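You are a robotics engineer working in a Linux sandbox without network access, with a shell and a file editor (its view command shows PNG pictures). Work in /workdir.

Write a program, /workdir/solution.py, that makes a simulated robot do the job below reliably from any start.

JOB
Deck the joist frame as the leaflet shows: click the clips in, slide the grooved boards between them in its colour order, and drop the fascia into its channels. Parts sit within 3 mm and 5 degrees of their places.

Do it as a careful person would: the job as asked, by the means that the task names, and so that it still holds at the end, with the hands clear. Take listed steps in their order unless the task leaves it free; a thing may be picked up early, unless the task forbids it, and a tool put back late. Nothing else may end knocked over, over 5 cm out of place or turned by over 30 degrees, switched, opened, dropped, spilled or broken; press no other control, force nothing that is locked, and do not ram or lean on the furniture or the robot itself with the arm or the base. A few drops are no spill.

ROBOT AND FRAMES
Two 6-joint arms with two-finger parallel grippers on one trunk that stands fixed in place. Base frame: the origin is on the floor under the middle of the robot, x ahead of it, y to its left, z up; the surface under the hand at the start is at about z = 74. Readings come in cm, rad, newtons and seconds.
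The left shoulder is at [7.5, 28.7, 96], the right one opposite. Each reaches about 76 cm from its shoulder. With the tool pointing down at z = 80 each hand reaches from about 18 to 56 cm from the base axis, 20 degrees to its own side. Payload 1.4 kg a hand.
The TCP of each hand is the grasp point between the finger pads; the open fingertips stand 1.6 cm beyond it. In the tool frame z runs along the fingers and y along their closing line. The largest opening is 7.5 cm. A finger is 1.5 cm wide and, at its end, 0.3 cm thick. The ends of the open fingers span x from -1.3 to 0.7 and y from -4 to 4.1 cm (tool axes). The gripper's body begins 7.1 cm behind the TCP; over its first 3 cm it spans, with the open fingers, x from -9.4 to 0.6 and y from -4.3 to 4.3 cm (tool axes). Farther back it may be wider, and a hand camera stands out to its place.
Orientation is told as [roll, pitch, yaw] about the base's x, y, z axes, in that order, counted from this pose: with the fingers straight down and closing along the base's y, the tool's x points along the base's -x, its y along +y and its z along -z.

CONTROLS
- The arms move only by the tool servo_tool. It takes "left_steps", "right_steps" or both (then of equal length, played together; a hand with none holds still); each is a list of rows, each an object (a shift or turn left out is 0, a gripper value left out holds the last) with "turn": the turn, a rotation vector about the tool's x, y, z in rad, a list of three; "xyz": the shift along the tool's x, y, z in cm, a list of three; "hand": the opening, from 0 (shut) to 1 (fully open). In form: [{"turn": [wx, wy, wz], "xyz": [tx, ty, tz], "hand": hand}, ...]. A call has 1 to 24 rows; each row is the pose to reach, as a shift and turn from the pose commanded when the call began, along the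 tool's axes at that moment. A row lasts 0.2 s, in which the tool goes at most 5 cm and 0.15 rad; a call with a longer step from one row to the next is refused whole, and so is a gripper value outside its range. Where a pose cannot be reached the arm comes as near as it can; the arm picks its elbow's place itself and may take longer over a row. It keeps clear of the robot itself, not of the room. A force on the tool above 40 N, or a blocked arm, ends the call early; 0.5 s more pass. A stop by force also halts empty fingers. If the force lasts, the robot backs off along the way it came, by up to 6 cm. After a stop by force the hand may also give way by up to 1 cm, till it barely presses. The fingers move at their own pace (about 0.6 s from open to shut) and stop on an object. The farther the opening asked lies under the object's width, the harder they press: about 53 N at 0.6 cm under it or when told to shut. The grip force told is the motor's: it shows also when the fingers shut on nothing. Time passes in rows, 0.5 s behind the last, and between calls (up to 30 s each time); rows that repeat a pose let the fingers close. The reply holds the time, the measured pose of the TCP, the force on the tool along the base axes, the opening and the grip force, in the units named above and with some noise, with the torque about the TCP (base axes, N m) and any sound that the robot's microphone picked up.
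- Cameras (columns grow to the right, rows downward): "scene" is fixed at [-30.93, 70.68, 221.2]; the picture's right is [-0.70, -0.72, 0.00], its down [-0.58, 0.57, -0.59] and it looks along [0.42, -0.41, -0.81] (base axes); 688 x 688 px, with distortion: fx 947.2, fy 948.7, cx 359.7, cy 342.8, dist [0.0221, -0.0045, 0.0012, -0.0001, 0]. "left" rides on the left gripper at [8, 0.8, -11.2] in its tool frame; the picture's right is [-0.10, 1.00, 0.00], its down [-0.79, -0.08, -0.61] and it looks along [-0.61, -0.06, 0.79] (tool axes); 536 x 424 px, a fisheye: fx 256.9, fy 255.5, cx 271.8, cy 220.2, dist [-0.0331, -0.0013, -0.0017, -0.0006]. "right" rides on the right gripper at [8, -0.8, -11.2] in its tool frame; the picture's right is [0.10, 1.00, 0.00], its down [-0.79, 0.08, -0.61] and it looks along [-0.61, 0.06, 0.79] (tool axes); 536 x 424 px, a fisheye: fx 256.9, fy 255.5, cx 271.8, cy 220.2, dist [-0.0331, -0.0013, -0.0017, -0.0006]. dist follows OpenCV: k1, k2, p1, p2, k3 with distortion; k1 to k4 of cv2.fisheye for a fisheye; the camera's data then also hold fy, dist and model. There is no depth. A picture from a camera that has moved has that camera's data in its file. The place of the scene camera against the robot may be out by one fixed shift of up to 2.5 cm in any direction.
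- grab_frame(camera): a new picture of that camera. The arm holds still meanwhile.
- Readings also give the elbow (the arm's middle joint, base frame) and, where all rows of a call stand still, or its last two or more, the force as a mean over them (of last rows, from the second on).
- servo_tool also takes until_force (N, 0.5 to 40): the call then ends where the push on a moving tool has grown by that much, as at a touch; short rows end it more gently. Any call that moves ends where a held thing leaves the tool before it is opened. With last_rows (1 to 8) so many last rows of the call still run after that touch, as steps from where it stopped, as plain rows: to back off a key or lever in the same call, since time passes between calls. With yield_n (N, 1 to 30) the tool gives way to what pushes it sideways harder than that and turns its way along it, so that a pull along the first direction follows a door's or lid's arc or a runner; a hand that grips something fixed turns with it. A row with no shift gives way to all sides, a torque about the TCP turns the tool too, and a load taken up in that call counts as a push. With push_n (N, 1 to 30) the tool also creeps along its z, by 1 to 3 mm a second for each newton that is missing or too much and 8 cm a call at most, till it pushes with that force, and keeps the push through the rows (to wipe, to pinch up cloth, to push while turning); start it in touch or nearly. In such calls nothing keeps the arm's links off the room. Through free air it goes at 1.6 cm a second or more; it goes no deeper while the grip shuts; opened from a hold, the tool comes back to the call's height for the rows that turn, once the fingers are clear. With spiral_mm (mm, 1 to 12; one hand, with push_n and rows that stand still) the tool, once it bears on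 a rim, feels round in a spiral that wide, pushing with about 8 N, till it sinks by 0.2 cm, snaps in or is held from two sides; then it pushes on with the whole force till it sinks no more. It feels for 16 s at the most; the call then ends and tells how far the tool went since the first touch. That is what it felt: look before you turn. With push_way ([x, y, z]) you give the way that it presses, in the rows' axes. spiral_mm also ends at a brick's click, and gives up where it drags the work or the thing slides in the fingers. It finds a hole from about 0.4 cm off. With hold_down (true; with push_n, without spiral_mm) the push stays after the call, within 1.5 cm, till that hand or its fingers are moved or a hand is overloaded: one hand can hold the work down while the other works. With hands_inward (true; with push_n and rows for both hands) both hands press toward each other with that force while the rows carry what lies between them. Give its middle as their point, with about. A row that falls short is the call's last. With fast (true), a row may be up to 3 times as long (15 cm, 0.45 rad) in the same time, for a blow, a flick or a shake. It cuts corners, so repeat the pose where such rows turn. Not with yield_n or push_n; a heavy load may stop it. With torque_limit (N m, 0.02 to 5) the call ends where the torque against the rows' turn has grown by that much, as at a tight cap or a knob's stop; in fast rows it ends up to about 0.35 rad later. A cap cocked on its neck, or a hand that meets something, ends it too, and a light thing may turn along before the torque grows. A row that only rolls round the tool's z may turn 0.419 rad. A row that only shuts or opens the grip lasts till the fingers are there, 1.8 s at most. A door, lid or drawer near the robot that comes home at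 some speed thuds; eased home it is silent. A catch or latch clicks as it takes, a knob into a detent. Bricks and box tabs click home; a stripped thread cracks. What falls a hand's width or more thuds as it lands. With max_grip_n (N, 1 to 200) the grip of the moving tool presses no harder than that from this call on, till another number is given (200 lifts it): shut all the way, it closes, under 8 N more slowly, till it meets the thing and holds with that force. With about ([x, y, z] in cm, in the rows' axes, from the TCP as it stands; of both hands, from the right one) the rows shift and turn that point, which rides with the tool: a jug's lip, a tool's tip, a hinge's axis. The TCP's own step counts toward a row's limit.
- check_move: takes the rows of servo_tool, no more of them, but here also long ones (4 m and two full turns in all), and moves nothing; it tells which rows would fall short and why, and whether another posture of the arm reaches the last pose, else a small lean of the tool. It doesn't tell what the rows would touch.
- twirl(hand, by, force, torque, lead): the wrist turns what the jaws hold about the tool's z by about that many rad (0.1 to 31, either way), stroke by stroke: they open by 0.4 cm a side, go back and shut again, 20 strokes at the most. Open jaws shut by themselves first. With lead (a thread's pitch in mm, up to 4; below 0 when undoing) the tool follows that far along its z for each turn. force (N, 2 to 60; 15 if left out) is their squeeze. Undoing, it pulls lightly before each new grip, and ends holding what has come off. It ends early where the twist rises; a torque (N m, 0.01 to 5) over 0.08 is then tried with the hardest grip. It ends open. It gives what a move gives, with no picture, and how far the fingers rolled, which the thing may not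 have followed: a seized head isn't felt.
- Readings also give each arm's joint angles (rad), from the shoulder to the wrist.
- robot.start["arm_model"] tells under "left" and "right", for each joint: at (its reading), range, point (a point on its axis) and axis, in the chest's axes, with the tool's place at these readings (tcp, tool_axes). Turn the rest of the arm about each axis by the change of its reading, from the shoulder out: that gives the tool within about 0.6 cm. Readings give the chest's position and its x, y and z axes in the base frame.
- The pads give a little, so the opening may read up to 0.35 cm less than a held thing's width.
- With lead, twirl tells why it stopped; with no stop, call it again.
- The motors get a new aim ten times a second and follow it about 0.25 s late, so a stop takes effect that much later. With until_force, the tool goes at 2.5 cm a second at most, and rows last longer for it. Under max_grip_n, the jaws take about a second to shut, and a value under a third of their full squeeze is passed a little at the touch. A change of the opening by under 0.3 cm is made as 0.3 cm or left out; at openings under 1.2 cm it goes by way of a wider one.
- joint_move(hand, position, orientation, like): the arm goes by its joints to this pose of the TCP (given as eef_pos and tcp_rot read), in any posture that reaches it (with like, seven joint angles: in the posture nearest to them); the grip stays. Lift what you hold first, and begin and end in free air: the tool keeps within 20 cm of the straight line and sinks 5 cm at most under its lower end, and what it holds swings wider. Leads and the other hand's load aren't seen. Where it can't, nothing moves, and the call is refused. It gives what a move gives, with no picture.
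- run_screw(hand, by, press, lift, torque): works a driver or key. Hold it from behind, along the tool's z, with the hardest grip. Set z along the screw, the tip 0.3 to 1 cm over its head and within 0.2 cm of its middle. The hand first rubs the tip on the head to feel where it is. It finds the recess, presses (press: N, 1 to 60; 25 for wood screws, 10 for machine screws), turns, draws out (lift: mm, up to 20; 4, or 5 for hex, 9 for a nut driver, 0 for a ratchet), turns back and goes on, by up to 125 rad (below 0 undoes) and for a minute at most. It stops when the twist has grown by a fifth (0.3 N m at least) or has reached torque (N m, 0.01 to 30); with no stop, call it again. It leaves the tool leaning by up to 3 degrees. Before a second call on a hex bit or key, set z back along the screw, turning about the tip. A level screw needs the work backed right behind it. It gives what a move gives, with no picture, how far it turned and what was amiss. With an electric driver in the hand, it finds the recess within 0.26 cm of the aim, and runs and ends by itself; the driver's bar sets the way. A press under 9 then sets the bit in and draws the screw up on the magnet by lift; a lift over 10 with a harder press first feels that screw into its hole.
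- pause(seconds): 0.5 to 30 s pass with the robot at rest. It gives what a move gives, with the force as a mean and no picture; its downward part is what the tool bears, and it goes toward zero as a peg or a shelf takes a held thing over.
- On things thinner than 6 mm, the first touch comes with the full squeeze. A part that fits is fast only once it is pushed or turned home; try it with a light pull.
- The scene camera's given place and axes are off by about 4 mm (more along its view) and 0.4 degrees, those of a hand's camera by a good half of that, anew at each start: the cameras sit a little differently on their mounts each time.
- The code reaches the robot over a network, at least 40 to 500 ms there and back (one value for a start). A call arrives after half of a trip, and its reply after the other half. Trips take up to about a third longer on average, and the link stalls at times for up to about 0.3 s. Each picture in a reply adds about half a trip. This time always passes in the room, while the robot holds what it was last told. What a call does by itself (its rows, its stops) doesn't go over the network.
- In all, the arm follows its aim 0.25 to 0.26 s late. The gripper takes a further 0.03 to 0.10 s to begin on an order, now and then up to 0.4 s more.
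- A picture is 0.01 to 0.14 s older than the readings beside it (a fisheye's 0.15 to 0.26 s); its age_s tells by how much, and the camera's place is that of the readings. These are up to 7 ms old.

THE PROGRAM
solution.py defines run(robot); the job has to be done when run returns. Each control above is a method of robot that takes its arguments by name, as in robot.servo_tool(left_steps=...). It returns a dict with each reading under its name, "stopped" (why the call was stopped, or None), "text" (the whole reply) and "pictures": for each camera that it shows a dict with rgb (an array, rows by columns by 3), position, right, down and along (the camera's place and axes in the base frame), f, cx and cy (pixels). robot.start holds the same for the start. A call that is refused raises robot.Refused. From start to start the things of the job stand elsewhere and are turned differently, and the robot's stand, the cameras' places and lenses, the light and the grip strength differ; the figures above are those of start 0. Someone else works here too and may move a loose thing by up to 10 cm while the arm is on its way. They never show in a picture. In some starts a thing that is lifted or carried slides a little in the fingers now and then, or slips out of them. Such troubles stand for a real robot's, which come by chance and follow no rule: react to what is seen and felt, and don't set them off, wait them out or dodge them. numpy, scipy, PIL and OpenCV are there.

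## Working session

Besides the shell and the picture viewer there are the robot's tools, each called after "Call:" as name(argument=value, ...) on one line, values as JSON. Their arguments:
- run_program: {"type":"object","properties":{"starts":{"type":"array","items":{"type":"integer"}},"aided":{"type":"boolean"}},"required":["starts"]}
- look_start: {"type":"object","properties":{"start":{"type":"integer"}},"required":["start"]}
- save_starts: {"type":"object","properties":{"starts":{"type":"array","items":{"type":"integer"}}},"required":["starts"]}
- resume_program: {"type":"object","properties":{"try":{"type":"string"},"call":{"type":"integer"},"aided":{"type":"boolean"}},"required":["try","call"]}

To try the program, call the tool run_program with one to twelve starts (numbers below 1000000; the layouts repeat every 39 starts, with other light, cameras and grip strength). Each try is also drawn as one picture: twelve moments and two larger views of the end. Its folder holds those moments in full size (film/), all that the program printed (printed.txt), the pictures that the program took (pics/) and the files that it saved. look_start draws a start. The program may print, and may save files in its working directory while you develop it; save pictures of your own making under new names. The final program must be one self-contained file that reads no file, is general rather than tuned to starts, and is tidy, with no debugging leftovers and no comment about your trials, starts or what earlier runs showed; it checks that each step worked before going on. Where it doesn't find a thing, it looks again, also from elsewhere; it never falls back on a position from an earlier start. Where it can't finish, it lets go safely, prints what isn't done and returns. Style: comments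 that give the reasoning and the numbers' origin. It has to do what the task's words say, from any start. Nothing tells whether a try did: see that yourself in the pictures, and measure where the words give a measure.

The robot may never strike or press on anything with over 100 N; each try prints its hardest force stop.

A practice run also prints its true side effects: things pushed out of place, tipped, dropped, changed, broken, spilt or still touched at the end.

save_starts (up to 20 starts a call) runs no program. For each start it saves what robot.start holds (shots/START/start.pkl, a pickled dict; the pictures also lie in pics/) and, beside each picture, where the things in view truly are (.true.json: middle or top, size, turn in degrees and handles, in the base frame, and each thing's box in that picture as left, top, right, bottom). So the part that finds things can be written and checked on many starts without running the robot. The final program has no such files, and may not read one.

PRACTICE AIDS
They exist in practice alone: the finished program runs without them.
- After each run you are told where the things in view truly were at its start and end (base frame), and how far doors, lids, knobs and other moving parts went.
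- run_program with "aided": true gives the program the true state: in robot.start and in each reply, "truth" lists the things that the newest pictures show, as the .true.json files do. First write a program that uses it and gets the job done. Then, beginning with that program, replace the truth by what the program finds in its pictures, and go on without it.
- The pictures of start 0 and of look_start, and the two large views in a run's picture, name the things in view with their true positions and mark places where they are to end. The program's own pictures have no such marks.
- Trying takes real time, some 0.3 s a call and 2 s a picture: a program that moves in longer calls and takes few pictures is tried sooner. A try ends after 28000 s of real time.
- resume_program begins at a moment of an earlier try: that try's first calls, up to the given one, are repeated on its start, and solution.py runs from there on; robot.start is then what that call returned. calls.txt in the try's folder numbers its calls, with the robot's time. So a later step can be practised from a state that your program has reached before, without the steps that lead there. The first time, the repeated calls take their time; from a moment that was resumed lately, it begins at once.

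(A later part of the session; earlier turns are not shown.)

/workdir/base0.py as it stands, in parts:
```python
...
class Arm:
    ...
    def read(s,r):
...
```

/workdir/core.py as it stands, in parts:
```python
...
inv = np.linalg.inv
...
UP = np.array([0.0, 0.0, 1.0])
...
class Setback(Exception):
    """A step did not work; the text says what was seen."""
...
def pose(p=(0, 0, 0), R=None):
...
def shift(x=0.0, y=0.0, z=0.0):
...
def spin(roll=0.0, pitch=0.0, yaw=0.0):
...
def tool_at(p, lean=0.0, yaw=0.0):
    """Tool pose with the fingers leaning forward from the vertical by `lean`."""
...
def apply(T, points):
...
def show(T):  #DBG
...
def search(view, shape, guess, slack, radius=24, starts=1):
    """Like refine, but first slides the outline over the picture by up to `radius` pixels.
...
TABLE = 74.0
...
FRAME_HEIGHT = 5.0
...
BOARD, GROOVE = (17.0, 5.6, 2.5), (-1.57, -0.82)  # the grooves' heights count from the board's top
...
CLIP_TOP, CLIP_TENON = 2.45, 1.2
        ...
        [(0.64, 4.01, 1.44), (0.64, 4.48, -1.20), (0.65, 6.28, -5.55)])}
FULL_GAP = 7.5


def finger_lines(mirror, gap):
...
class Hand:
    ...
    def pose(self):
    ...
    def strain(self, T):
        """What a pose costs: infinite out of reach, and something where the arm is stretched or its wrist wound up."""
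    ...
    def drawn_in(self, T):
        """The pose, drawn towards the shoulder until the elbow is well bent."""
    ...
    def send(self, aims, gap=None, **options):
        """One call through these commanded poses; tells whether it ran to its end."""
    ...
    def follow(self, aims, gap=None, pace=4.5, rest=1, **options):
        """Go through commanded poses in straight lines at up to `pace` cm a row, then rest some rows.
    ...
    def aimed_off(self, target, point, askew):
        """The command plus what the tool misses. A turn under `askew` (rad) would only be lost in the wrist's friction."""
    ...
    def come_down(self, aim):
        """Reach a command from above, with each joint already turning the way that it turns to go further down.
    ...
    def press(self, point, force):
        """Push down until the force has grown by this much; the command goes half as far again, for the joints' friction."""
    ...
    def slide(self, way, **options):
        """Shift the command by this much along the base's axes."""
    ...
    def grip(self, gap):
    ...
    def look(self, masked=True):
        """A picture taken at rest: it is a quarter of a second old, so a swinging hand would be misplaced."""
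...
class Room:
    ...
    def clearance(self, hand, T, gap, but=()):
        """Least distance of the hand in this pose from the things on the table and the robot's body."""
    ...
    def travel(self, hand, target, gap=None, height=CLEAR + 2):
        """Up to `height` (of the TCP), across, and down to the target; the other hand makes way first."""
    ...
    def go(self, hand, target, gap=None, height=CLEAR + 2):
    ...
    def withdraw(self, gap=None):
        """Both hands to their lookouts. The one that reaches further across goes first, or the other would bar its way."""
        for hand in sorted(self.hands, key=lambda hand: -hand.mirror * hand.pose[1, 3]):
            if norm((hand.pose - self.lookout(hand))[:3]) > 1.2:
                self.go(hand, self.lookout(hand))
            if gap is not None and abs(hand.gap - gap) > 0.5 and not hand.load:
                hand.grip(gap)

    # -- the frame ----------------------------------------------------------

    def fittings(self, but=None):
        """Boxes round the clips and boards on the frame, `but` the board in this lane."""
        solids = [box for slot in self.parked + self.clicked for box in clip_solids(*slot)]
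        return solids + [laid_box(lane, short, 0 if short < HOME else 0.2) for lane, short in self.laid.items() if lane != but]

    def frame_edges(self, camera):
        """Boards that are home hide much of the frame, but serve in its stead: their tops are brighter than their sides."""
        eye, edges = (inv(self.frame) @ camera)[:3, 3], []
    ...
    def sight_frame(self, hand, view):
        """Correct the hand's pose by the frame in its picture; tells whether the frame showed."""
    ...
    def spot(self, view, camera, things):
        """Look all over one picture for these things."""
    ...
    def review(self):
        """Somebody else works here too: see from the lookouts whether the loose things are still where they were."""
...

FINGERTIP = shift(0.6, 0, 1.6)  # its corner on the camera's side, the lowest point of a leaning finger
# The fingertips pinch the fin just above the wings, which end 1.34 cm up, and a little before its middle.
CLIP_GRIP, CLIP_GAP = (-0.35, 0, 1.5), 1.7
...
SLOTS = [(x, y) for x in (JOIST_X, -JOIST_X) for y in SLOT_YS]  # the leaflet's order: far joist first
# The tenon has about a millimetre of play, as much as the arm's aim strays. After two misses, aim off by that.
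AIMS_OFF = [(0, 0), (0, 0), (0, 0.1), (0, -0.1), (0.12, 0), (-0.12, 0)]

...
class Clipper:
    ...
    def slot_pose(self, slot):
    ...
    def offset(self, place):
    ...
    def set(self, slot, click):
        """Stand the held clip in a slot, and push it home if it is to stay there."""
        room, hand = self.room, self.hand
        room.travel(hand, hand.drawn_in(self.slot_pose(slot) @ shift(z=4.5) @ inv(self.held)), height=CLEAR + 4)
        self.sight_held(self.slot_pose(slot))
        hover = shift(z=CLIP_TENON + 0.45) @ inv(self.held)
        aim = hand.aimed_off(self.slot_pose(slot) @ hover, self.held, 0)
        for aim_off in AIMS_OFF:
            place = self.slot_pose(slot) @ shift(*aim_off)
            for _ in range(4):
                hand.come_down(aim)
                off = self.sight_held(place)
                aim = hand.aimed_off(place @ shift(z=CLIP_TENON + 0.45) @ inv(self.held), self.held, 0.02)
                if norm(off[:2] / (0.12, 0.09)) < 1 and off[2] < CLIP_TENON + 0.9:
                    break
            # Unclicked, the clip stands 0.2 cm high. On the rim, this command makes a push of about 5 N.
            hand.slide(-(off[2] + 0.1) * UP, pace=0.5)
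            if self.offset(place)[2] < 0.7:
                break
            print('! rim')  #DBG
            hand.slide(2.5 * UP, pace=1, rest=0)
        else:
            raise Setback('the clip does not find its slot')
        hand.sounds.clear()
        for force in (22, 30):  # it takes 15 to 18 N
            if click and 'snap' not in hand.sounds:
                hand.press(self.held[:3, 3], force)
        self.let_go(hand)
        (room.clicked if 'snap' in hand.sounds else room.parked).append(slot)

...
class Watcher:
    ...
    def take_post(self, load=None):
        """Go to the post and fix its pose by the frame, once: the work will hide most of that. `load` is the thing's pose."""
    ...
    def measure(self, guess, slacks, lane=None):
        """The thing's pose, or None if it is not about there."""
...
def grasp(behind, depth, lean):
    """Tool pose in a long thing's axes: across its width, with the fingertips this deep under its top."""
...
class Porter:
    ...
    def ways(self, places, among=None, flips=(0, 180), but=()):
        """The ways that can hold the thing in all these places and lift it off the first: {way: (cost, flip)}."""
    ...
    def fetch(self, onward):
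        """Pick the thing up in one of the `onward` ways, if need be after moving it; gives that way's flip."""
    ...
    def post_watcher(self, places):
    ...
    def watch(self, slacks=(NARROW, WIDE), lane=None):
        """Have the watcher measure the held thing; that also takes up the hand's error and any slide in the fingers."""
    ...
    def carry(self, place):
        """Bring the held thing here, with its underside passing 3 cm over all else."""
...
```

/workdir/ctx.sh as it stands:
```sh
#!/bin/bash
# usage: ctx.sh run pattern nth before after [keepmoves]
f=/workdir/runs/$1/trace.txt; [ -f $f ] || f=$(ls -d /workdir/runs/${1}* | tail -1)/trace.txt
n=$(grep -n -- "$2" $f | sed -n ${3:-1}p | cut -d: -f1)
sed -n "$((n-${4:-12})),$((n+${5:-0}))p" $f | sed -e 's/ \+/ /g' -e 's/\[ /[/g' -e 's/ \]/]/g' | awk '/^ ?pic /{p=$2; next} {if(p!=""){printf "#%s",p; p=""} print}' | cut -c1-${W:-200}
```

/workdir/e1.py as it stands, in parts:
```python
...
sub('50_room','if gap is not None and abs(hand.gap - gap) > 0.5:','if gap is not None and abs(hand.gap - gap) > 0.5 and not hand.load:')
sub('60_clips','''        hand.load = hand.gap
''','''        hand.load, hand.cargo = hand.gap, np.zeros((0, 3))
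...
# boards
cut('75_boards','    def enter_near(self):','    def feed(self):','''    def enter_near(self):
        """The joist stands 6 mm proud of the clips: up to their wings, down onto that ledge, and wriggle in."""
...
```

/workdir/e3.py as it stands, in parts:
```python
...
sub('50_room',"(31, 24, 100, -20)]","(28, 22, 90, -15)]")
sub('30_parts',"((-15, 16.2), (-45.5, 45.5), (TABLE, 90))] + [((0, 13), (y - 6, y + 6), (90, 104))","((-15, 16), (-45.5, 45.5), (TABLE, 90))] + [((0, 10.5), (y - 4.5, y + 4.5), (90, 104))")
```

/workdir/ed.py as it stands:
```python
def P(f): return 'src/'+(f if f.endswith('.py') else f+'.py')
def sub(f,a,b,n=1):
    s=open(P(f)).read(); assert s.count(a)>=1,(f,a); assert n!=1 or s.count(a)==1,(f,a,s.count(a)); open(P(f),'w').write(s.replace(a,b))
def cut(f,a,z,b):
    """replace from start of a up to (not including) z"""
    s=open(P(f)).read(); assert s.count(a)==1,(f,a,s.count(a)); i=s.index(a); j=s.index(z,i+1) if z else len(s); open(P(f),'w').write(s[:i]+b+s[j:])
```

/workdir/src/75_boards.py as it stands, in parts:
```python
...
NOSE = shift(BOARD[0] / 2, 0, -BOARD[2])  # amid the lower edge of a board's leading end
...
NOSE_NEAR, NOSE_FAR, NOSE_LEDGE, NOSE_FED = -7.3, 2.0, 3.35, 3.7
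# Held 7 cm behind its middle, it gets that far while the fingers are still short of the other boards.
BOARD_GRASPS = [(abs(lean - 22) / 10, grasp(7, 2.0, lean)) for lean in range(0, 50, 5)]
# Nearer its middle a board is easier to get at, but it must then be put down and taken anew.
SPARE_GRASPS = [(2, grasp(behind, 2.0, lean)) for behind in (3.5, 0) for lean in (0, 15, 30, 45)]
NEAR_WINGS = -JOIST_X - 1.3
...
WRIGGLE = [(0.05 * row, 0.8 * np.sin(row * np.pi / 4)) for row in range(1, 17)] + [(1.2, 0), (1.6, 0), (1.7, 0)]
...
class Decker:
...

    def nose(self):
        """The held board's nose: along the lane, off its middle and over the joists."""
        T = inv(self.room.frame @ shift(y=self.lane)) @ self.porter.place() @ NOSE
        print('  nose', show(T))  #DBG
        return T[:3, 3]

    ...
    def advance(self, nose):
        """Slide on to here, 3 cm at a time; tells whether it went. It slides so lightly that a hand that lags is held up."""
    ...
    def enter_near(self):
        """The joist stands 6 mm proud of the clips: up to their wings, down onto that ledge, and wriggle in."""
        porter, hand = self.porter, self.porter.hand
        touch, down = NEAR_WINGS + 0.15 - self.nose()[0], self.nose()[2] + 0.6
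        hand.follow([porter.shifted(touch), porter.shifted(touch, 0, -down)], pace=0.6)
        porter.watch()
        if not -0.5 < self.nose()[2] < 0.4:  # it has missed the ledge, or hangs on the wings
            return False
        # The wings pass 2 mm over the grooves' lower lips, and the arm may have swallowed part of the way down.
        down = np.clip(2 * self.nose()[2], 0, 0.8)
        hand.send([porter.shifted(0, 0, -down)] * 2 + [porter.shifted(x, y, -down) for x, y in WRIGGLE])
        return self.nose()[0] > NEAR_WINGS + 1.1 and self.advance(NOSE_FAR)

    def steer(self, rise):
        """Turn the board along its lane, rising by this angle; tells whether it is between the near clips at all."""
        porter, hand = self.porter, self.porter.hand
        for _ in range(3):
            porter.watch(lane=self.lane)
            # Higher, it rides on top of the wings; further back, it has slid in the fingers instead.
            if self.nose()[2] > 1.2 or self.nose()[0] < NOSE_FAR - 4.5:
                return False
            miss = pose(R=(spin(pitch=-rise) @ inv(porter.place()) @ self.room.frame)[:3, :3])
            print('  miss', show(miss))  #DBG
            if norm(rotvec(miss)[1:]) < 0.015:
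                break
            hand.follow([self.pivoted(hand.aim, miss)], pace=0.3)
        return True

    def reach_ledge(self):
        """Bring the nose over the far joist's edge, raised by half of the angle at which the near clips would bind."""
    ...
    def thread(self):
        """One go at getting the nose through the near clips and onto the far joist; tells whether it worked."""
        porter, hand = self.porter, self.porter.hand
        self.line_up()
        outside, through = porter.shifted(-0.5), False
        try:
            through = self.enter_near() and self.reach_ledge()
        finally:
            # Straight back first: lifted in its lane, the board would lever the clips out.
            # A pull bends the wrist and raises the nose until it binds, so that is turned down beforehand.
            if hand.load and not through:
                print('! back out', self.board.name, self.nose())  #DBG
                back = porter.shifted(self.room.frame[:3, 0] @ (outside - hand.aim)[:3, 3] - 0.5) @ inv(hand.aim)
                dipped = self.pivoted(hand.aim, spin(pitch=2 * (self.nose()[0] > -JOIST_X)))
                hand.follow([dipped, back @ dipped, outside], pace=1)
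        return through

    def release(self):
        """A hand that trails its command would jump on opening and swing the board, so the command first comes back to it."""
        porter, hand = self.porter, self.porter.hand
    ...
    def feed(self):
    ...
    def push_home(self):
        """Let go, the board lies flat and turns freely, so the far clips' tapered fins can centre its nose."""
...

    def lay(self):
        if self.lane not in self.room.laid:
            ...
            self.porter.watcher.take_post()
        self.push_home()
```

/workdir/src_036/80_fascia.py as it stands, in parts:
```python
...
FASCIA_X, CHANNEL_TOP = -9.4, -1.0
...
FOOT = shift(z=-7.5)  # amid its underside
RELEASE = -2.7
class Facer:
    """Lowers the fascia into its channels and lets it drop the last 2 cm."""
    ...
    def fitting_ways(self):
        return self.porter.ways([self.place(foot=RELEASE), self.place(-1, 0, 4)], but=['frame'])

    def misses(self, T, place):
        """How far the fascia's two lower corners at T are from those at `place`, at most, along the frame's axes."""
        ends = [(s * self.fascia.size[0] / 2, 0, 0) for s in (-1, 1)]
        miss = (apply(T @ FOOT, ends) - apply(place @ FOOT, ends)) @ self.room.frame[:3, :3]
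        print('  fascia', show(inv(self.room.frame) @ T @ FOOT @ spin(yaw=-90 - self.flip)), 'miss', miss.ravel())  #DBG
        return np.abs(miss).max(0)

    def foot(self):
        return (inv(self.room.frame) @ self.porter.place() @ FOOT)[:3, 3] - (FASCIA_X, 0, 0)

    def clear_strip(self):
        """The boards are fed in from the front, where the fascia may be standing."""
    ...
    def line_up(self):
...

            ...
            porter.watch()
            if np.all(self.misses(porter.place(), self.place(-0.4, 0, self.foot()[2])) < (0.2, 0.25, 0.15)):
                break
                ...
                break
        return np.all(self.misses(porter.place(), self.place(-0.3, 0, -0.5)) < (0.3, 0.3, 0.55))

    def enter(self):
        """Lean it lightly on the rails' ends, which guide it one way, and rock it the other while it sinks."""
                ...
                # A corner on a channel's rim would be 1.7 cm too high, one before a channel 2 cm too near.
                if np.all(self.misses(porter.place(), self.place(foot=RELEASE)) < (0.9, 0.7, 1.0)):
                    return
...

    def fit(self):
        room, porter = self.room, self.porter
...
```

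View /workdir/v/a.png

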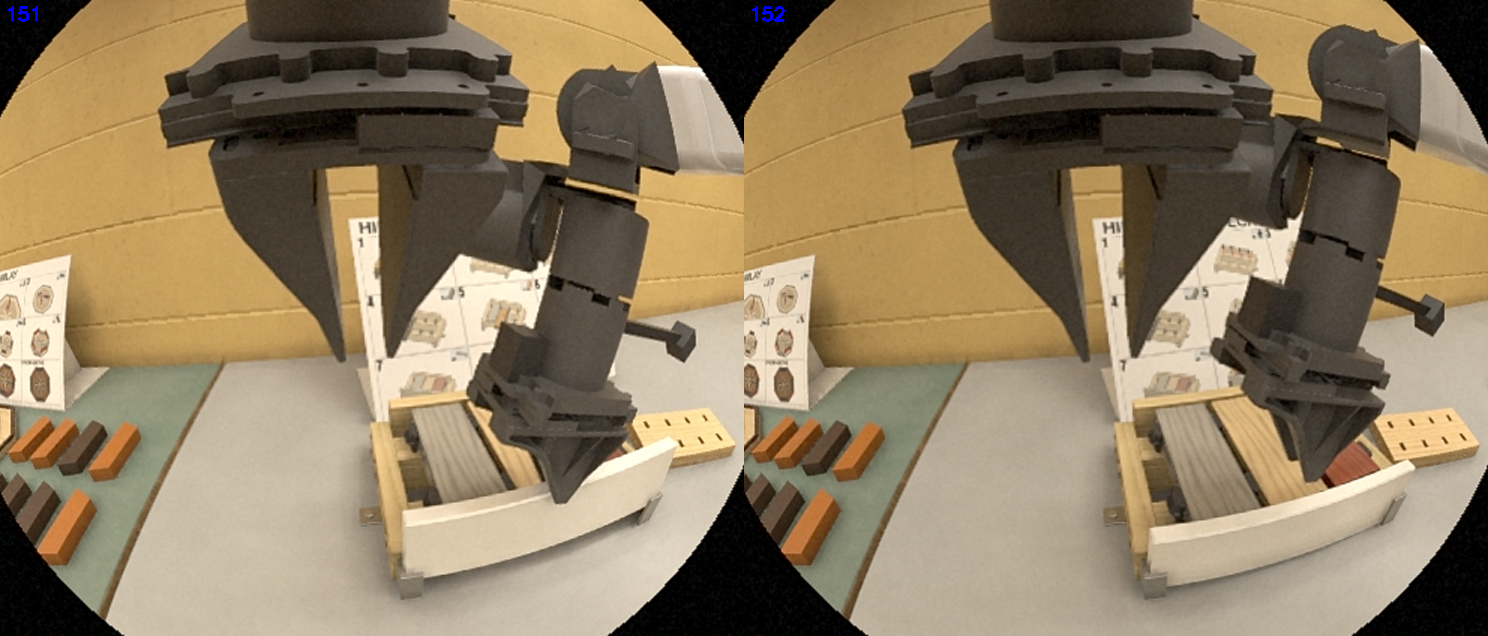

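```bash
cd /workdir && W=200 ./ctx.sh 037_start70 "heard: pop" 1 30 14 | uniq | grep -v "review\| like "; for f in runs/03[67]*/trace.txt; do echo -n "${f:14:2} "; grep "  fascia \[" $f | tail -1 | sed -e 's/ \+/ /g'; done
```

```text
 grey board 0.98/100 moved [-0.04 0.13 0.01] [-0.37 -0.2 0.1]
 at [48.49 32.06 76.5] [0. 0. -10.3] twist [0.27 4.48 -0.1]
 l t=398.2 n=5 at [42.14 33.15 76.31] lag [-0.6 0.16 -0.36] F [-0.1 1.4 0.1] gap 6.91/0 
 grasp off [-0.04 -0.05 0.19] [0.51 0.16 0.19]
 l t=399.7 n=3 at [42.04 33.18 76.21] lag [-0.7 0.19 -0.46] F [-2.2 -1.7 1.4] gap 5.57/58 
 l t=401.1 n=4 at [41.57 33.16 78.37] lag [-1.17 0.17 -1.3] F [-0.4 0.1 -3.2] gap 5.57/58 
 l t=405.0 n=16 at [18.35 16.38 84.01] lag [-0.73 0.24 -0.3] F [0.9 0.6 -0.8] gap 5.57/58 
#59 frame 0.00/0 BAD offset [-0.01 0.11 0.14] twist [0.27 4.48 -0.1]
POST 0.070 apart 6.7 [-6. -19. 17.] lean 20 yaw 20
 r t=413.6 n=18 at [36.97 -3.08 95.57] lag [-0.36 -0.23 -0.43] F [-0.5 -2.2 -0.3] gap 1.45/0 
#60 frame 0.99/198 offset [0.07 -0.46 -0.11] twist [0.14 0.84 1.72]
#61 watch 0.90/123 off [0.6 0.5 0.64] [1.11 -1.86 -0.06]
 watch 0.92/124 off [0.7 0.75 0.41] [2.19 -1.8 0.13]
 l t=416.4 n=5 at [20.29 15.76 81.3] lag [-0.89 0.38 -0.51] F [-1.2 -0.7 -0.4] gap 5.57/58 
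 l t=417.5 n=2 at [20.62 15.51 81.52] lag [-0.72 0.35 -0.47] F [-0.9 0.3 -0.7] gap 5.57/58 
#62 watch 0.85/117 off [-0.05 -0.03 -0.02] [0.28 0.05 -0.36]
 watch 0.85/117 off [-0.03 0.05 -0.11] [0.58 -0.31 -0.57]
 nose [-7.17 -0.11 0.7] [0.66 -0.36 -0.14]
 l t=420.7 n=8 at [21.43 15.55 80.78] lag [-0.93 0.39 0.08] F [-3.6 -0.1 3.7] gap 5.57/57 
#63 watch 0.89/111 off [-0.05 0.16 0.19] [0.41 -1.8 0.04]
 watch 0.88/113 off [-0.06 0.29 0.01] [0.65 -3.07 -0.78]
 nose [-6.36 0.18 0.3] [1.55 -1.7 0.07]
 l t=426.4 n=21 at [22.63 15.53 80.05] lag [-1.43 0.37 -0.05] F [-3.7 0.6 3.1] gap 5.57/58 ['heard: pop']
! 426.4 ['heard: pop']
 nose [-5.17 0.04 -0.63] [0.88 -1.02 -0.28]
 l t=428.2 n=6 at [23.75 15.99 80.3] lag [-3.31 0.82 0.2] F [-5.7 -0.1 4.2] gap 5.57/58 
 nose [-4.22 0.28 -1.56] [1.59 3.4 -1.17]
! back out grey board [-4.22 0.28 -1.56]
 nose [-4.22 0.28 -1.56] [1.59 3.4 -1.17]
 l t=432.1 n=16 at [19.92 15.48 81.32] lag [-0.92 0.32 -0.67] F [0.4 0.3 -3.] gap 5.57/57 ['heard: pop']
! 432.1 ['heard: pop']
 l t=433.1 n=2 at [20.68 15.37 81.73] lag [-0.78 0.25 -0.51] F [-0.2 -0.8 -1.6] gap 5.57/58 
 l t=434.2 n=2 at [20.57 15.43 81.59] lag [-0.75 0.24 -0.48] F [-0.1 0.4 -2.1] gap 5.57/58 
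#64 watch 0.50/117 off [0.34 0.18 0.48] [0.29 -1.26 -0.15]
41  fascia [-9.36 0.05 -5.14] [-0.54 -1.28 0.28] miss [ 0.1 0.06 -0.02 -0.02 0.05 -0.26]
44  fascia [-9.1 -0.09 -5. ] [-0.36 -1.69 0.04] miss [ 0.31 -0.09 0.08 0.29 -0.09 -0.09]
45  fascia [-9.25 0.06 -5.21] [-0.09 -1.4 0.06] miss [ 0.17 0.06 -0.19 0.14 0.06 -0.23]
47 52  fascia [-9.28 -0. -5.19] [-0.08 -1.67 0.21] miss [ 0.17 -0. -0.17 0.07 -0. -0.21]
56  fascia [-9.24 -0.1 -5.19] [-0.3 -1.55 0.09] miss [ 0.18 -0.1 -0.12 0.15 -0.1 -0.26]
57 58 59  fascia [-9.17 -0.05 -4.98] [-0.09 -1.49 -0.03] miss [ 0.22 -0.05 0.04 0.24 -0.05 -0. ]
62  fascia [-9.23 0.01 -5. ] [-0.14 -1.7 -0.04] miss [ 0.16 0.01 0.03 0.18 0.01 -0.04]
63  fascia [-9.18 -0.01 -5.26] [-0.06 -1.55 0.16] miss [ 0.25 -0.01 -0.25 0.18 -0.01 -0.27]
64  fascia [-9.3 -0.01 -5.17] [-0.19 -1.67 0.19] miss [ 0.14 -0.01 -0.12 0.06 -0.01 -0.21]
57  fascia [-9.28 -0.01 -5.16] [-0.36 -1.82 0.18] miss [ 0.16 -0.01 -0.08 0.08 -0.02 -0.25]
58  fascia [-9.39 0.08 -5.02] [-0.01 -1.08 0.13] miss [ 0.04 0.08 -0.02 -0.02 0.08 -0.02]
66  fascia [-9.11 0.06 -4.74] [ 1.26 -1.84 -0.34] miss [ 0.23 0.06 -0.03 0.36 0.05 0.54]
67  fascia [-9.24 0.08 -5.2 ] [-0.21 -1.55 -0.04] miss [ 0.15 0.08 -0.15 0.17 0.08 -0.25]
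68  fascia [-9.26 -0.19 -5.19] [ 0.07 -1.55 0.14] miss [ 0.11 -0.19 -0.18 0.17 -0.19 -0.21]
69  fascia [-9.14 0.02 -5.04] [-0.16 -1.71 0.14] miss [ 0.29 0.02 -0. 0.23 0.02 -0.07]
70  fascia [-9.23 0.01 -4.98] [-0.19 -1.09 -0.02] miss [ 0.17 0.01 0.06 0.18 0.01 -0.02]
71  fascia [-9.15 -0. -5.19] [-0.29 -1.94 0.34] miss [ 0.33 -0. -0.13 0.18 -0.01 -0.26]
72  fascia [-9.19 -0.02 -5.15] [-0.33 -1.7 0.26] miss [ 0.27 -0.02 -0.07 0.16 -0.02 -0.22]
74  fascia [-9.27 -0.03 -5.07] [-0.15 -1.65 0.1 ] miss [ 0.15 -0.03 -0.04 0.1 -0.03 -0.11]
76  fascia [-9.19 -0.12 -5.12] [-0.02 -1.71 0.05] miss [ 0.2 -0.12 -0.13 0.22 -0.12 -0.12]
77  fascia [-9.33 0.1 -5.13] [ 0.01 -1.51 0.13] miss [ 0.1 0.1 -0.14 0.04 0.1 -0.13]
```

```bash
cd /workdir && cat > c2.py <<'E'
import re,sys,glob
import numpy as np
rows=[]
for f in sorted(glob.glob(f'runs/{sys.argv[1]}_start*/trace.txt')):
    L=[re.sub(r' +',' ',l).replace('[ ','[').replace(' ]',']') for l in open(f).read().split('\n')]
    hop=''
    for i,l in enumerate(L[:-3]):
        if l.startswith('HOP'): hop=l[l.index(')) ')+3:] if ')) ' in l else l; k=0
        if l.startswith(' clip at') and L[i+1].startswith((' l t',' r t')) and L[i+2].startswith(' clip at'):
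            rim=L[i+3].startswith('! rim')
            a=np.array(re.findall(r'-?[\d.]+',l[8:]),float); b=np.array(re.findall(r'-?[\d.]+',L[i+2][8:]),float)
            rows.append((f[14:16],hop,k,rim,a,b,re.search(r'at \[[^\]]*\]',L[i+1]).group(0))); k+=1
import collections
print(len(rows),sum(r[3] for r in rows))
for r in rows:
    if r[0] in sys.argv[2:] and (r[3] or r[2]): print(r[0],r[1],r[2],'RIM' if r[3] else 'in ',r[4],'->',r[5][:3],r[6])
for side in ('left','right'):
  for rim in (False,True):
    R=[r for r in rows if side in r[1] and r[3]==rim and r[2]==0]
    print(side,rim,len(R),np.mean([r[4] for r in R],0).round(2),np.mean([r[5]-r[4] for r in R],0).round(2),np.std([r[5]-r[4] for r in R],0).round(2)[:2])
E
python c2.py '03[67]' 74 59 69
```

```text
269 53
59 right 25 (-5.0, 3.2) 0 RIM [ 0.02  0.1   1.87 -0.13 -0.91 -0.07] -> [0.02 0.13 1.07] at [37.6 8.27 83.5]
59 right 25 (-5.0, 3.2) 1 RIM [ 0.09 -0.05  1.66 -0.17 -1.42 -0.33] -> [ 0.07 -0.07  1.03] at [37.6 8.07 83.46]
59 right 25 (-5.0, 3.2) 2 RIM [-0.01 -0.03  1.67  0.02  0.02  0.12] -> [ 0.04 -0.12  1.03] at [37.67 8.12 83.47]
59 right 25 (-5.0, 3.2) 3 RIM [ 0.03  0.02  1.63 -0.09 -1.43  0.21] -> [0.02 0.1  1.06] at [37.46 8.13 83.51]
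59 right 25 (-5.0, 3.2) 4 RIM [ 0.02  0.01  1.66  0.12 -0.79  0.15] -> [-0.07  0.    1.01] at [37.56 8.13 83.49]
59 right 25 (-5.0, 3.2) 5 RIM [ 0.01  0.08  1.57 -0.05  0.43  0.13] -> [0.02 0.19 1.04] at [37.4 8.31 83.53]
59 right 25 (-5.0, 3.2) 6 RIM [ 0.04  0.08  1.88  0.27  0.46 -0.26] -> [0.04 0.07 0.97] at [37.61 8.18 83.49]
59 right 25 (-5.0, 3.2) 7 RIM [-0.14  0.    1.58 -0.13  1.48  0.62] -> [-0.11  0.12  1.01] at [37.5 8.24 83.51]
59 right 25 (-5.0, 3.2) 8 RIM [-0.23  0.03  1.46 -0.32  3.24  0.02] -> [-0.17  0.06  0.94] at [37.46 8.31 83.48]
59 right 25 (-5.0, 3.2) 9 RIM [-0.01 -0.03  1.58  0.11 -3.09  0.08] -> [ 0.18 -0.04  1.01] at [37.52 7.98 83.45]
59 right 25 (-5.0, 3.2) 10 in  [-0.02  0.04  1.42  0.1   0.56  0.14] -> [0.14 0.05 0.02] at [37.78 8.19 82.53]
69 right 30 (5.0, -3.2) 0 RIM [-0.   -0.03  1.69  0.15  0.82 -0.22] -> [0.11 0.05 1.02] at [47.68 6.85 83.2]
69 right 30 (5.0, -3.2) 1 in  [-0.09 -0.07  1.53 -0.19 -0.44 -0.21] -> [ 0.15 -0.    0.14] at [47.6 6.81 82.34]
69 right 25 (-5.0, -9.6) 0 RIM [ 0.03  0.05  1.73 -0.42  0.33 -0.19] -> [-0.04 -0.01  1.05] at [37.75 0.43 83.5]
69 right 25 (-5.0, -9.6) 1 RIM [ 0.01 -0.07  1.57 -0.3   1.07 -0.42] -> [-0.   -0.01  1.06] at [37.78 0.42 83.53]
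69 right 25 (-5.0, -9.6) 2 in  [ 0.12 -0.04  1.82  0.21 -3.6   0.03] -> [ 0.18 -0.09  0.09] at [37.64 0.43 82.51]
69 left 25 (-5.0, 9.6) 0 RIM [ 0.07 -0.05  1.73 -0.71 -0.68 -0.36] -> [-0.   -0.02  1.17] at [37.44 19.65 83.4]
69 left 25 (-5.0, 9.6) 1 in  [ 0.06  0.03  1.65 -0.01  0.58 -0.18] -> [0.03 0.01 0.09] at [37.37 19.63 82.38]
69 right 25 (-5.0, -9.6) 0 RIM [ 0.04 -0.04  1.65 -0.02 -1.84 -0.15] -> [0.   0.02 1.24] at [37.69 0.43 83.39]
69 right 25 (-5.0, -9.6) 1 RIM [-0.01  0.03  1.66  0.27  0.1  -0.7 ] -> [-0.04  0.04  1.21] at [37.74 0.45 83.37]
69 right 25 (-5.0, -9.6) 2 in  [ 0.09 -0.03  1.88  0.4   0.51 -0.73] -> [ 0.13 -0.02  0.11] at [37.92 0.5 82.31]
74 right 30 (5.0, -3.2) 0 RIM [ 0.08  0.2   1.69  0.1  -0.84  0.47] -> [0.33 0.28 1.12] at [47.83 -2.83 83.37]
74 right 30 (5.0, -3.2) 1 in  [ 0.03  0.03  1.65  0.33 -0.77  0.19] -> [0.16 0.07 0.09] at [47.66 -3.03 82.37]
74 right 30 (-5.0, 9.6) 0 RIM [ 0.01  0.19  1.65  0.1  -0.57  0.15] -> [0.11 0.22 1.11] at [37.6 9.9 83.42]
74 right 30 (-5.0, 9.6) 1 RIM [ 0.1   0.    1.87 -0.05 -0.71  0.32] -> [0.1  0.03 1.05] at [37.52 9.7 83.38]
74 right 30 (-5.0, 9.6) 2 in  [ 0.07 -0.02  1.87 -0.21 -1.31  0.2 ] -> [ 0.18 -0.    0.13] at [37.48 9.78 82.47]
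74 right 25 (-5.0, 3.2) 0 RIM [ 0.05  0.03  1.7  -0.19 -1.38  0.1 ] -> [-0.03  0.01  1.1 ] at [37.61 3.3 83.43]
74 right 25 (-5.0, 3.2) 1 RIM [-0.11 -0.03  1.71 -0.26 -2.52 -0.15] -> [-0.17 -0.04  1.12] at [37.39 3.25 83.47]
74 right 25 (-5.0, 3.2) 2 RIM [-0.04 -0.01  1.64 -0.17 -0.43 -0.39] -> [-0.12 -0.06  1.06] at [37.59 3.33 83.42]
74 right 25 (-5.0, 3.2) 3 RIM [ 0.02 -0.1   1.61 -0.02 -1.5  -0.18] -> [ 0.04 -0.07  1.09] at [37.62 3.13 83.45]
74 right 25 (-5.0, 3.2) 4 RIM [-0.09 -0.05  1.62  0.04 -1.82 -0.19] -> [-0.09 -0.03  1.07] at [37.67 3.25 83.43]
74 right 25 (-5.0, 3.2) 5 RIM [ 0.03  0.02  1.76 -0.16 -2.3   0.29] -> [0.07 0.03 1.08] at [37.43 3.3 83.43]
74 right 25 (-5.0, 3.2) 6 RIM [-0.06  0.02  1.55  0.59  0.02 -0.09] -> [ 0.07 -0.11  1.06] at [37.73 3.12 83.47]
74 right 25 (-5.0, 3.2) 7 RIM [-0.05  0.04  1.74 -0.15 -0.06 -0.33] -> [-0.11  0.01  1.03] at [37.61 3.3 83.41]
74 right 25 (-5.0, 3.2) 8 RIM [-0.01  0.04  1.76 -0.08 -1.4  -0.3 ] -> [0.   0.05 1.04] at [37.63 3.42 83.41]
74 right 25 (-5.0, 3.2) 9 RIM [ 0.04  0.05  1.61 -0.02 -0.04  0.02] -> [0.06 0.17 1.03] at [37.78 3.35 83.39]
74 right 25 (-5.0, 3.2) 10 RIM [-0.08  0.07  1.67  0.15  0.38  0.11] -> [-0.15  0.1   1.04] at [37.7 3.37 83.43]
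74 right 25 (-5.0, 3.2) 11 RIM [-0.08  0.03  1.44 -0.47  4.7  -0.19] -> [-0.06  0.07  0.99] at [37.62 3.37 83.43]
74 right 25 (-5.0, 3.2) 12 in  [ 0.04  0.06  1.8   0.1  -0.74 -0.05] -> [0.15 0.09 0.05] at [37.72 3.36 82.41]
left False 39 [ 0.   -0.    1.66 -0.27  0.07 -0.27] [ 0.14 -0.03 -1.53  0.01 -0.31  0.1 ] [0.08 0.06]
left True 3 [-0.02 -0.01  1.57  0.01  0.26 -0.03] [ 0.09 -0.03 -0.6  -0.04 -0.27 -0.03] [0.14 0.04]
right False 148 [ 0.01 -0.    1.61 -0.06  0.17  0.14] [ 0.07  0.03 -1.42  0.09 -0.3  -0.08] [0.08 0.06]
right True 26 [ 0.03  0.05  1.68  0.   -0.3   0.22] [ 0.15  0.11 -0.57  0.19 -0.58 -0.04] [0.18 0.14]
```

```bash
cd /workdir && cat >> c2.py <<'E'
print()
for name,sel in (('lean<=25',lambda r:int(r[1].split()[1])<=25),('lean30',lambda r:int(r[1].split()[1])==30),('lean>=35',lambda r:int(r[1].split()[1])>=35)):
    R=[r for r in rows if sel(r)]
    for ax,other,lab in ((0,1,'x'),(1,0,'y')):
        out=[]
        for lo in np.arange(-0.25,0.4,0.05):
            Q=[r for r in R if lo<=r[5][ax]<lo+0.05 and (abs(r[5][1])<0.12 if ax==0 else 0.05<r[5][0]<0.25)]
            out.append(f'{lo:.2f}:{sum(not r[3] for r in Q)}/{len(Q)}' if Q else '')
        print(name,lab,' '.join(o for o in out if o))
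E
python c2.py '03[167]' | tail -7
```

```text
lean<=25 x -0.20:0/2 -0.15:1/4 -0.10:1/5 -0.05:1/4 -0.00:8/15 0.05:2/5 0.10:6/6 0.15:5/6
lean<=25 y -0.15:0/1 -0.10:3/4 -0.05:6/7 -0.00:0/1 0.05:3/3 0.15:0/1
lean30 x -0.15:1/2 -0.10:5/5 -0.05:17/17 -0.00:31/31 0.05:67/68 0.10:73/81 0.15:31/32 0.20:13/13 0.25:2/2 0.35:0/1
lean30 y -0.25:1/1 -0.15:1/1 -0.10:13/14 -0.05:49/50 -0.00:69/74 0.05:38/40 0.10:7/7 0.15:0/1 0.20:0/3 0.25:0/2
lean>=35 x -0.05:5/5 -0.00:8/9 0.05:17/17 0.10:14/14 0.15:12/14 0.20:5/7 0.25:2/4 0.30:0/2
lean>=35 y -0.20:0/1 -0.15:1/1 -0.10:2/2 -0.05:15/16 -0.00:21/22 0.05:7/9 0.15:2/2
```

```bash
cd /workdir && cat >> c2.py <<'E'
print()
X=lambda r:float(r[6].split('[')[1].split()[0])
for name,sel in (('x<40 l<=25',lambda r:X(r)<40 and int(r[1].split()[1])<=25),('x<40 l30',lambda r:X(r)<40 and int(r[1].split()[1])>25),('x<45',lambda r:40<X(r)<45),('x<50',lambda r:45<X(r)<50),('x>50',lambda r:X(r)>50)):
    R=[r for r in rows if sel(r)]; out=[]
    for lo in np.arange(-0.25,0.4,0.05):
        Q=[r for r in R if lo<=r[5][0]<lo+0.05 and abs(r[5][1])<0.12]
        if Q: out.append(f'{lo:.2f}:{sum(not r[3] for r in Q)}/{len(Q)}')
    print(name,' '.join(out),'drift',np.mean([r[5][:2]-r[4][:2] for r in R],0).round(2))
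E
python c2.py '03[167]' | tail -5
```

```text
x<40 l<=25 -0.20:0/2 -0.15:0/3 -0.10:0/4 -0.05:1/4 -0.00:6/13 0.05:2/5 0.10:6/6 0.15:3/4 drift [0.02 0.  ]
x<40 l30 -0.15:0/1 -0.10:1/1 -0.05:6/6 -0.00:8/8 0.05:15/15 0.10:9/10 0.15:3/3 0.25:1/1 0.35:0/1 drift [0.07 0.05]
x<45 -0.05:1/1 -0.00:7/7 0.05:7/7 0.10:11/12 drift [0.05 0.04]
x<50 -0.15:2/2 -0.10:4/4 -0.05:10/10 -0.00:16/16 0.05:38/39 0.10:36/39 0.15:25/26 0.20:11/11 0.25:1/1 drift [0.09 0.03]
x>50 -0.10:1/1 -0.05:5/5 -0.00:10/11 0.05:24/24 0.10:31/34 0.15:17/19 0.20:7/9 0.25:2/4 0.30:0/2 drift [0.14 0.03]
```

```bash
cd /workdir && python - <<'E'
from ed import *
# clips: aim by the swerve
sub('60_clips','''# The tenon has about a millimetre of play, as much as the arm's aim strays. After two misses, aim off by that.
AIMS_OFF = [(0, 0), (0, 0), (0, 0.1), (0, -0.1), (0.12, 0), (-0.12, 0)]''','''# The tenon has about a millimetre of play, as much as the arm's aim strays. After a miss, aim off by that.
AIMS_OFF = np.array([(0, 0), (0.12, 0), (0.18, 0), (0.1, 0.1), (0.1, -0.1), (-0.05, 0)])''')
sub('60_clips','''        aim = hand.aimed_off(self.slot_pose(slot) @ hover, self.held, 0)
        for aim_off in AIMS_OFF:
            place = self.slot_pose(slot) @ shift(*aim_off)
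''','''        aim, swerve = hand.aimed_off(self.slot_pose(slot) @ hover, self.held, 0), 0
        for aim_off in AIMS_OFF:
            place = self.slot_pose(slot) @ shift(*(aim_off - 0.7 * swerve))
''')
sub('60_clips','''                aim = hand.aimed_off(place @ shift(z=CLIP_TENON + 0.45) @ inv(self.held), self.held, 0.02)
''','''                aim = hand.aimed_off(place @ shift(z=CLIP_TENON + 0.45) @ inv(self.held), self.held, 0.02)
''')
sub('60_clips','''            if self.offset(place)[2] < 0.7:
                break
            print('! rim')  #DBG
''','''            landed = self.offset(place)
            if landed[2] < 0.7:
                break
            swerve = (landed - off)[:2]  # it will do much the same next time
            print('! rim')  #DBG
''')
# tamping
sub('50_room','''    # -- the frame ----------------------------------------------------------
''','''    def tamp(self, spot, force):
        """Push down on this spot (frame axes) with shut fingertips."""
        def tool(lean, above=0.0):
            return self.frame @ tool_at(spot + above * UP, lean) @ inv(FINGERTIP)

        costs = {(hand, lean): abs(lean - 22) / 10 + hand.strain(tool(lean)) + hand.strain(tool(lean, 3)) + 0.1 * max(0, hand.mirror * spot[1])
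                 for hand in self.hands for lean in range(10, 50, 5) if self.clearance(hand, tool(lean), 0, ['frame']) > 1}
        if min(costs.values(), default=np.inf) == np.inf:
            raise Setback('no hand reaches the part that stands proud')
        hand, lean = min(costs, key=costs.get)
        print('TAMP', spot, hand.side, lean)  #DBG
        self.travel(hand, tool(lean, 3), 0)
        for above in (1.2, 0.5, 0.5):
            self.sight_frame(hand, hand.look())
            hand.come_down(hand.aimed_off(tool(lean, above), FINGERTIP, 0.03))
        hand.slide(((tool(lean) - hand.pose)[2, 3] - 0.5) * UP, pace=0.5)
        print('  tip', (inv(self.frame) @ hand.pose @ FINGERTIP)[:3, 3] - spot)  #DBG
        hand.press(FINGERTIP[:3, 3], force)
        hand.slide(4 * UP, pace=1.5)

    # -- the frame ----------------------------------------------------------
''')
sub('60_clips','''FINGERTIP = shift(0.6, 0, 1.6)  # its corner on the camera's side, the lowest point of a leaning finger
''','')
sub('30_parts','''FULL_GAP = 7.5
''','''FULL_GAP = 7.5
FINGERTIP = shift(0.6, 0, 1.6)  # its corner on the camera's side, the lowest point of a leaning finger
''')
# boards
cut('75_boards','''        # The wings pass 2 mm over''','''    def steer(''','''        # The wings pass 2 mm over the grooves' lower lips, so the nose must bear on the ledge. It is turned down
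        # for that, since a tail that is pressed under the joist's level would lever the clips out.
        nose, tail = (self.nose(back)[2] for back in (0, GRASPED))
        dip = np.degrees(np.clip((nose - tail) / GRASPED, 0, 0.04)) + 0.5
        middle = porter.place() @ NOSE @ shift(-GRASPED)
        start = shift(z=-np.clip(1.5 * tail, -0.4, 0.7)) @ middle @ spin(pitch=dip) @ inv(middle) @ hand.aim
        hand.send([start] * 2 + [pose(self.room.frame[:3, :3] @ (x, y, 0)) @ start for x, y in WRIGGLE])
        return self.nose()[0] > NEAR_WINGS + 1.1 and self.advance(NOSE_FAR)

''')
sub('75_boards','''    def nose(self):
        """The held board's nose: along the lane, off its middle and over the joists."""
        T = inv(self.room.frame @ shift(y=self.lane)) @ self.porter.place() @ NOSE
        print('  nose', show(T))  #DBG
''','''    def nose(self, back=0.0):
        """The held board's nose, or a point this far back from it: along the lane, off its middle and over the joists."""
        T = inv(self.room.frame @ shift(y=self.lane)) @ self.porter.place() @ NOSE @ shift(-back)
        if not back: print('  nose', show(T))  #DBG
''')
sub('75_boards','''# Held 7 cm behind its middle, it gets that far while the fingers are still short of the other boards.
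BOARD_GRASPS = [(abs(lean - 22) / 10, grasp(7, 2.0, lean)) for lean in range(0, 50, 5)]
''','''GRASPED = 15.5  # held this far behind its nose, it gets there while the fingers are still short of the other boards
BOARD_GRASPS = [(abs(lean - 22) / 10, grasp(GRASPED - BOARD[0] / 2, 2.0, lean)) for lean in range(0, 50, 5)]
''')
sub('75_boards','''        if not -0.5 < self.nose()[2] < 0.4:  # it has missed the ledge, or hangs on the wings
''','''        if not -0.5 < self.nose()[2] < 0.7:  # it has missed the ledge, or hangs on the wings
''')
sub('75_boards','''            through = self.enter_near() and self.reach_ledge()
''','''            through = self.enter_near() and self.reach_ledge() and 'pop' not in hand.sounds
''')
sub('75_boards','''                hand.follow([dipped, back @ dipped, outside], pace=1)
        return through
''','''                hand.follow([dipped, back @ dipped, outside], pace=1)
        if 'pop' in hand.sounds:
            raise Setback('a clip has come unclicked')
        return through
''')
cut('75_boards','''    def lay(self):''','''\n\n# -----''' if False else '''        self.push_home()
''','''    def reclick(self):
        """A pop tells that one of the lane's clips has let go, but not which; a push does the others no harm."""
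        room, hand = self.room, self.porter.hand
        if hand and 'pop' in hand.sounds:
            for x, y in SLOTS:
                if abs(y - self.lane) < BOARD[1]:
                    # The fingertips are nearly as wide as the gap between two boards, so they keep to its open side.
                    aside = sum(0.15 * np.sign(y - lane) for lane in room.laid if abs(y - lane) < BOARD[1])
                    room.tamp(np.array([x, y + aside, CLIP_TOP + 0.1]), 22)
            hand.sounds.clear()

    def lay(self):
        self.reclick()
        if self.lane not in self.room.laid:
            self.room.review()
            Facer(self.room).clear_strip()
            self.feed()
        else:
            self.room.withdraw()
            self.porter.watcher.take_post()
''')
sub('75_boards','''        self.push_home()
''','''        self.push_home()
        self.reclick()
''')
# fascia
cut('80_fascia','    def misses(self','    def foot(self','''    def misses(self, T, place):
        """How far the fascia's lower corners at T, right then left, are from those at `place`, along the frame's axes."""
        ends = [(s * self.fascia.size[0] / 2, 0, 0) for s in ((1, -1) if self.flip else (-1, 1))]
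        miss = (apply(T @ FOOT, ends) - apply(place @ FOOT, ends)) @ self.room.frame[:3, :3]
        print('  fascia', show(inv(self.room.frame) @ T @ FOOT @ spin(yaw=-90 - self.flip)), 'miss', miss.ravel())  #DBG
        return miss

    def near(self, place, within):
        return np.all(np.abs(self.misses(self.porter.place(), place)) < within)

''')
sub('80_fascia','''np.all(self.misses(porter.place(), self.place(-0.4, 0, self.foot()[2])) < (0.2, 0.25, 0.15))''','''self.near(self.place(-0.4, 0, self.foot()[2]), (0.2, 0.25, 0.15))''')
sub('80_fascia','''np.all(self.misses(porter.place(), self.place(-0.3, 0, -0.5)) < (0.3, 0.3, 0.55))''','''self.near(self.place(-0.3, 0, -0.5), (0.3, 0.3, 0.55))''')
sub('80_fascia','''np.all(self.misses(porter.place(), self.place(foot=RELEASE)) < (0.9, 0.7, 1.0))''','''self.near(self.place(foot=RELEASE), (0.9, 0.7, 1.0))''')
sub('80_fascia','''        return self.porter.ways([self.place(foot=RELEASE), self.place(-1, 0, 4)], but=['frame'])''','''        """The grasp may end up 2 cm off the middle, either way, and the arm must not be stretched even then."""
        return self.porter.ways([self.place(foot=RELEASE), self.place(-1, 2, 3), self.place(-1, -2, 3)], but=['frame'])''')
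s=open('src/80_fascia.py').read()
s=s[:s.index('    def fit(self):')]+'''    def drop_in(self):
        room, porter = self.room, self.porter
        room.review()
        self.flip = porter.fetch(self.fitting_ways())
        hand, hover = porter.hand, self.place(-1.5, 0, 4)
        # It would hide the frame from the watcher, so it waits on the worker's side until that has had its look.
        porter.carry(self.place(-1.5, -24 * hand.mirror, 5.5))
        porter.post_watcher([hover, self.place(foot=RELEASE)])
        room.go(hand, hand.drawn_in(porter.tool(hover)))
        porter.watch([(1.2, 0.5, 0.6, 1.5, 2.5, 1.5)])
        self.enter()
        room.loose.remove(self.fascia)
        hand.grip(self.fascia.size[1] + 0.8)
        hand.slide(3 * UP, pace=1.5)

    def fit(self):
        """If one end drops first it can jam aslant; a push on the higher end frees it."""
        room, porter, watching = self.room, self.porter, self.fascia in self.room.loose
        if watching:
            self.drop_in()
        for _ in range(3):
            if not watching:
                room.withdraw()
                porter.watcher.take_post(self.place())
            T = porter.watcher.measure(self.place(), [(0.1, 0.1, 0.2, 0.5, 0.5, 0.3), (0.1, 0.1, 1.2, 0.5, 3, 0.3)])
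            if T is None:
                raise Setback('the fascia does not show in its channels')
            proud = self.misses(T, self.place())[:, 2]
            if proud.max() < 0.2 and np.ptp(proud) < 0.4:
                return
            print('! tamp fascia', proud)  #DBG
            room.tamp(np.array([FASCIA_X - 0.2, 9 * np.sign(proud[1] - proud[0]), self.fascia.height - TABLE - FRAME_HEIGHT + proud.max()]), 8)
            watching = False
        raise Setback('the fascia is not home')


'''
open('src/80_fascia.py','w').write(s)
E
tail -25 src/75_boards.py; ./build.sh x8.py; cat plan.py | head -50
```

```text
    def reclick(self):
        """A pop tells that one of the lane's clips has let go, but not which; a push does the others no harm."""
        room, hand = self.room, self.porter.hand
        if hand and 'pop' in hand.sounds:
            for x, y in SLOTS:
                if abs(y - self.lane) < BOARD[1]:
                    # The fingertips are nearly as wide as the gap between two boards, so they keep to its open side.
                    aside = sum(0.15 * np.sign(y - lane) for lane in room.laid if abs(y - lane) < BOARD[1])
                    room.tamp(np.array([x, y + aside, CLIP_TOP + 0.1]), 22)
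            hand.sounds.clear()

    def lay(self):
        self.reclick()
        if self.lane not in self.room.laid:
            self.room.review()
            Facer(self.room).clear_strip()
            self.feed()
        else:
            self.room.withdraw()
            self.porter.watcher.take_post()
        self.push_home()
        self.reclick()


from lay import *
import core,time,sys
class R:
    def __init__(s,i): s.start=pickle.load(open(f'shots/{i}/start.pkl','rb'))
def mkroom(i):
    room=Room(R(i)); room.frame=frame_of(i)[0] if i!=38 else shift(53.3,0,79); D=things(i)
    for k,t in dict(grey=room.grey,beige=room.beige,red=room.red,white=room.fascia,clip=room.holder).items(): t.T=D.get(k)
    return room
def lean(T): return round(np.degrees(np.arccos(-T[2,2])))
def fake(p,out):
    def pick(way,flip): out.append(f'{way[0].side[0]}{lean(p.grasps[way[1]][1])}/{way[1]}')
    def put(spot): out.append(f'->{(inv(p.room.frame)@spot)[:2,3].round()}@{heading(spot):.0f}'); p.thing.T=spot
    p.pick,p.put=pick,put
if __name__=='__main__':
  import io,contextlib
  for i in range(39):
    room=mkroom(i); out=[]; t0=time.time()
    with contextlib.redirect_stdout(io.StringIO()):
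      try:
        F=Porter(room,room.fascia,FASCIA_GRASPS); fake(F,out)
        goal=F.ways([room.frame@shift(-9.4,0,2.5)@spin(yaw=90),room.frame@shift(-9.4,0,8)@spin(yaw=90)],but=['frame'])
        if distance_to_box(apply(room.fascia.T,room.fascia.shape().points),room.frame,FEED_STRIP).min()<2: out.append('F:'); F.relocate(goal,[FEED_STRIP])
        for b,l in zip((room.grey,room.beige,room.red),LANES):
            d=Decker(room,b,l); fake(d.porter,out); out.append('|'); d.porter.fetch(d.feeding_ways()); b.T=None
        out.append('| F'); F.fetch(goal)
      except Setback as e: out.append(str(e))
    print(i,room.frame[:2,3],' '.join(out),f'{time.time()-t0:.0f}s')
```

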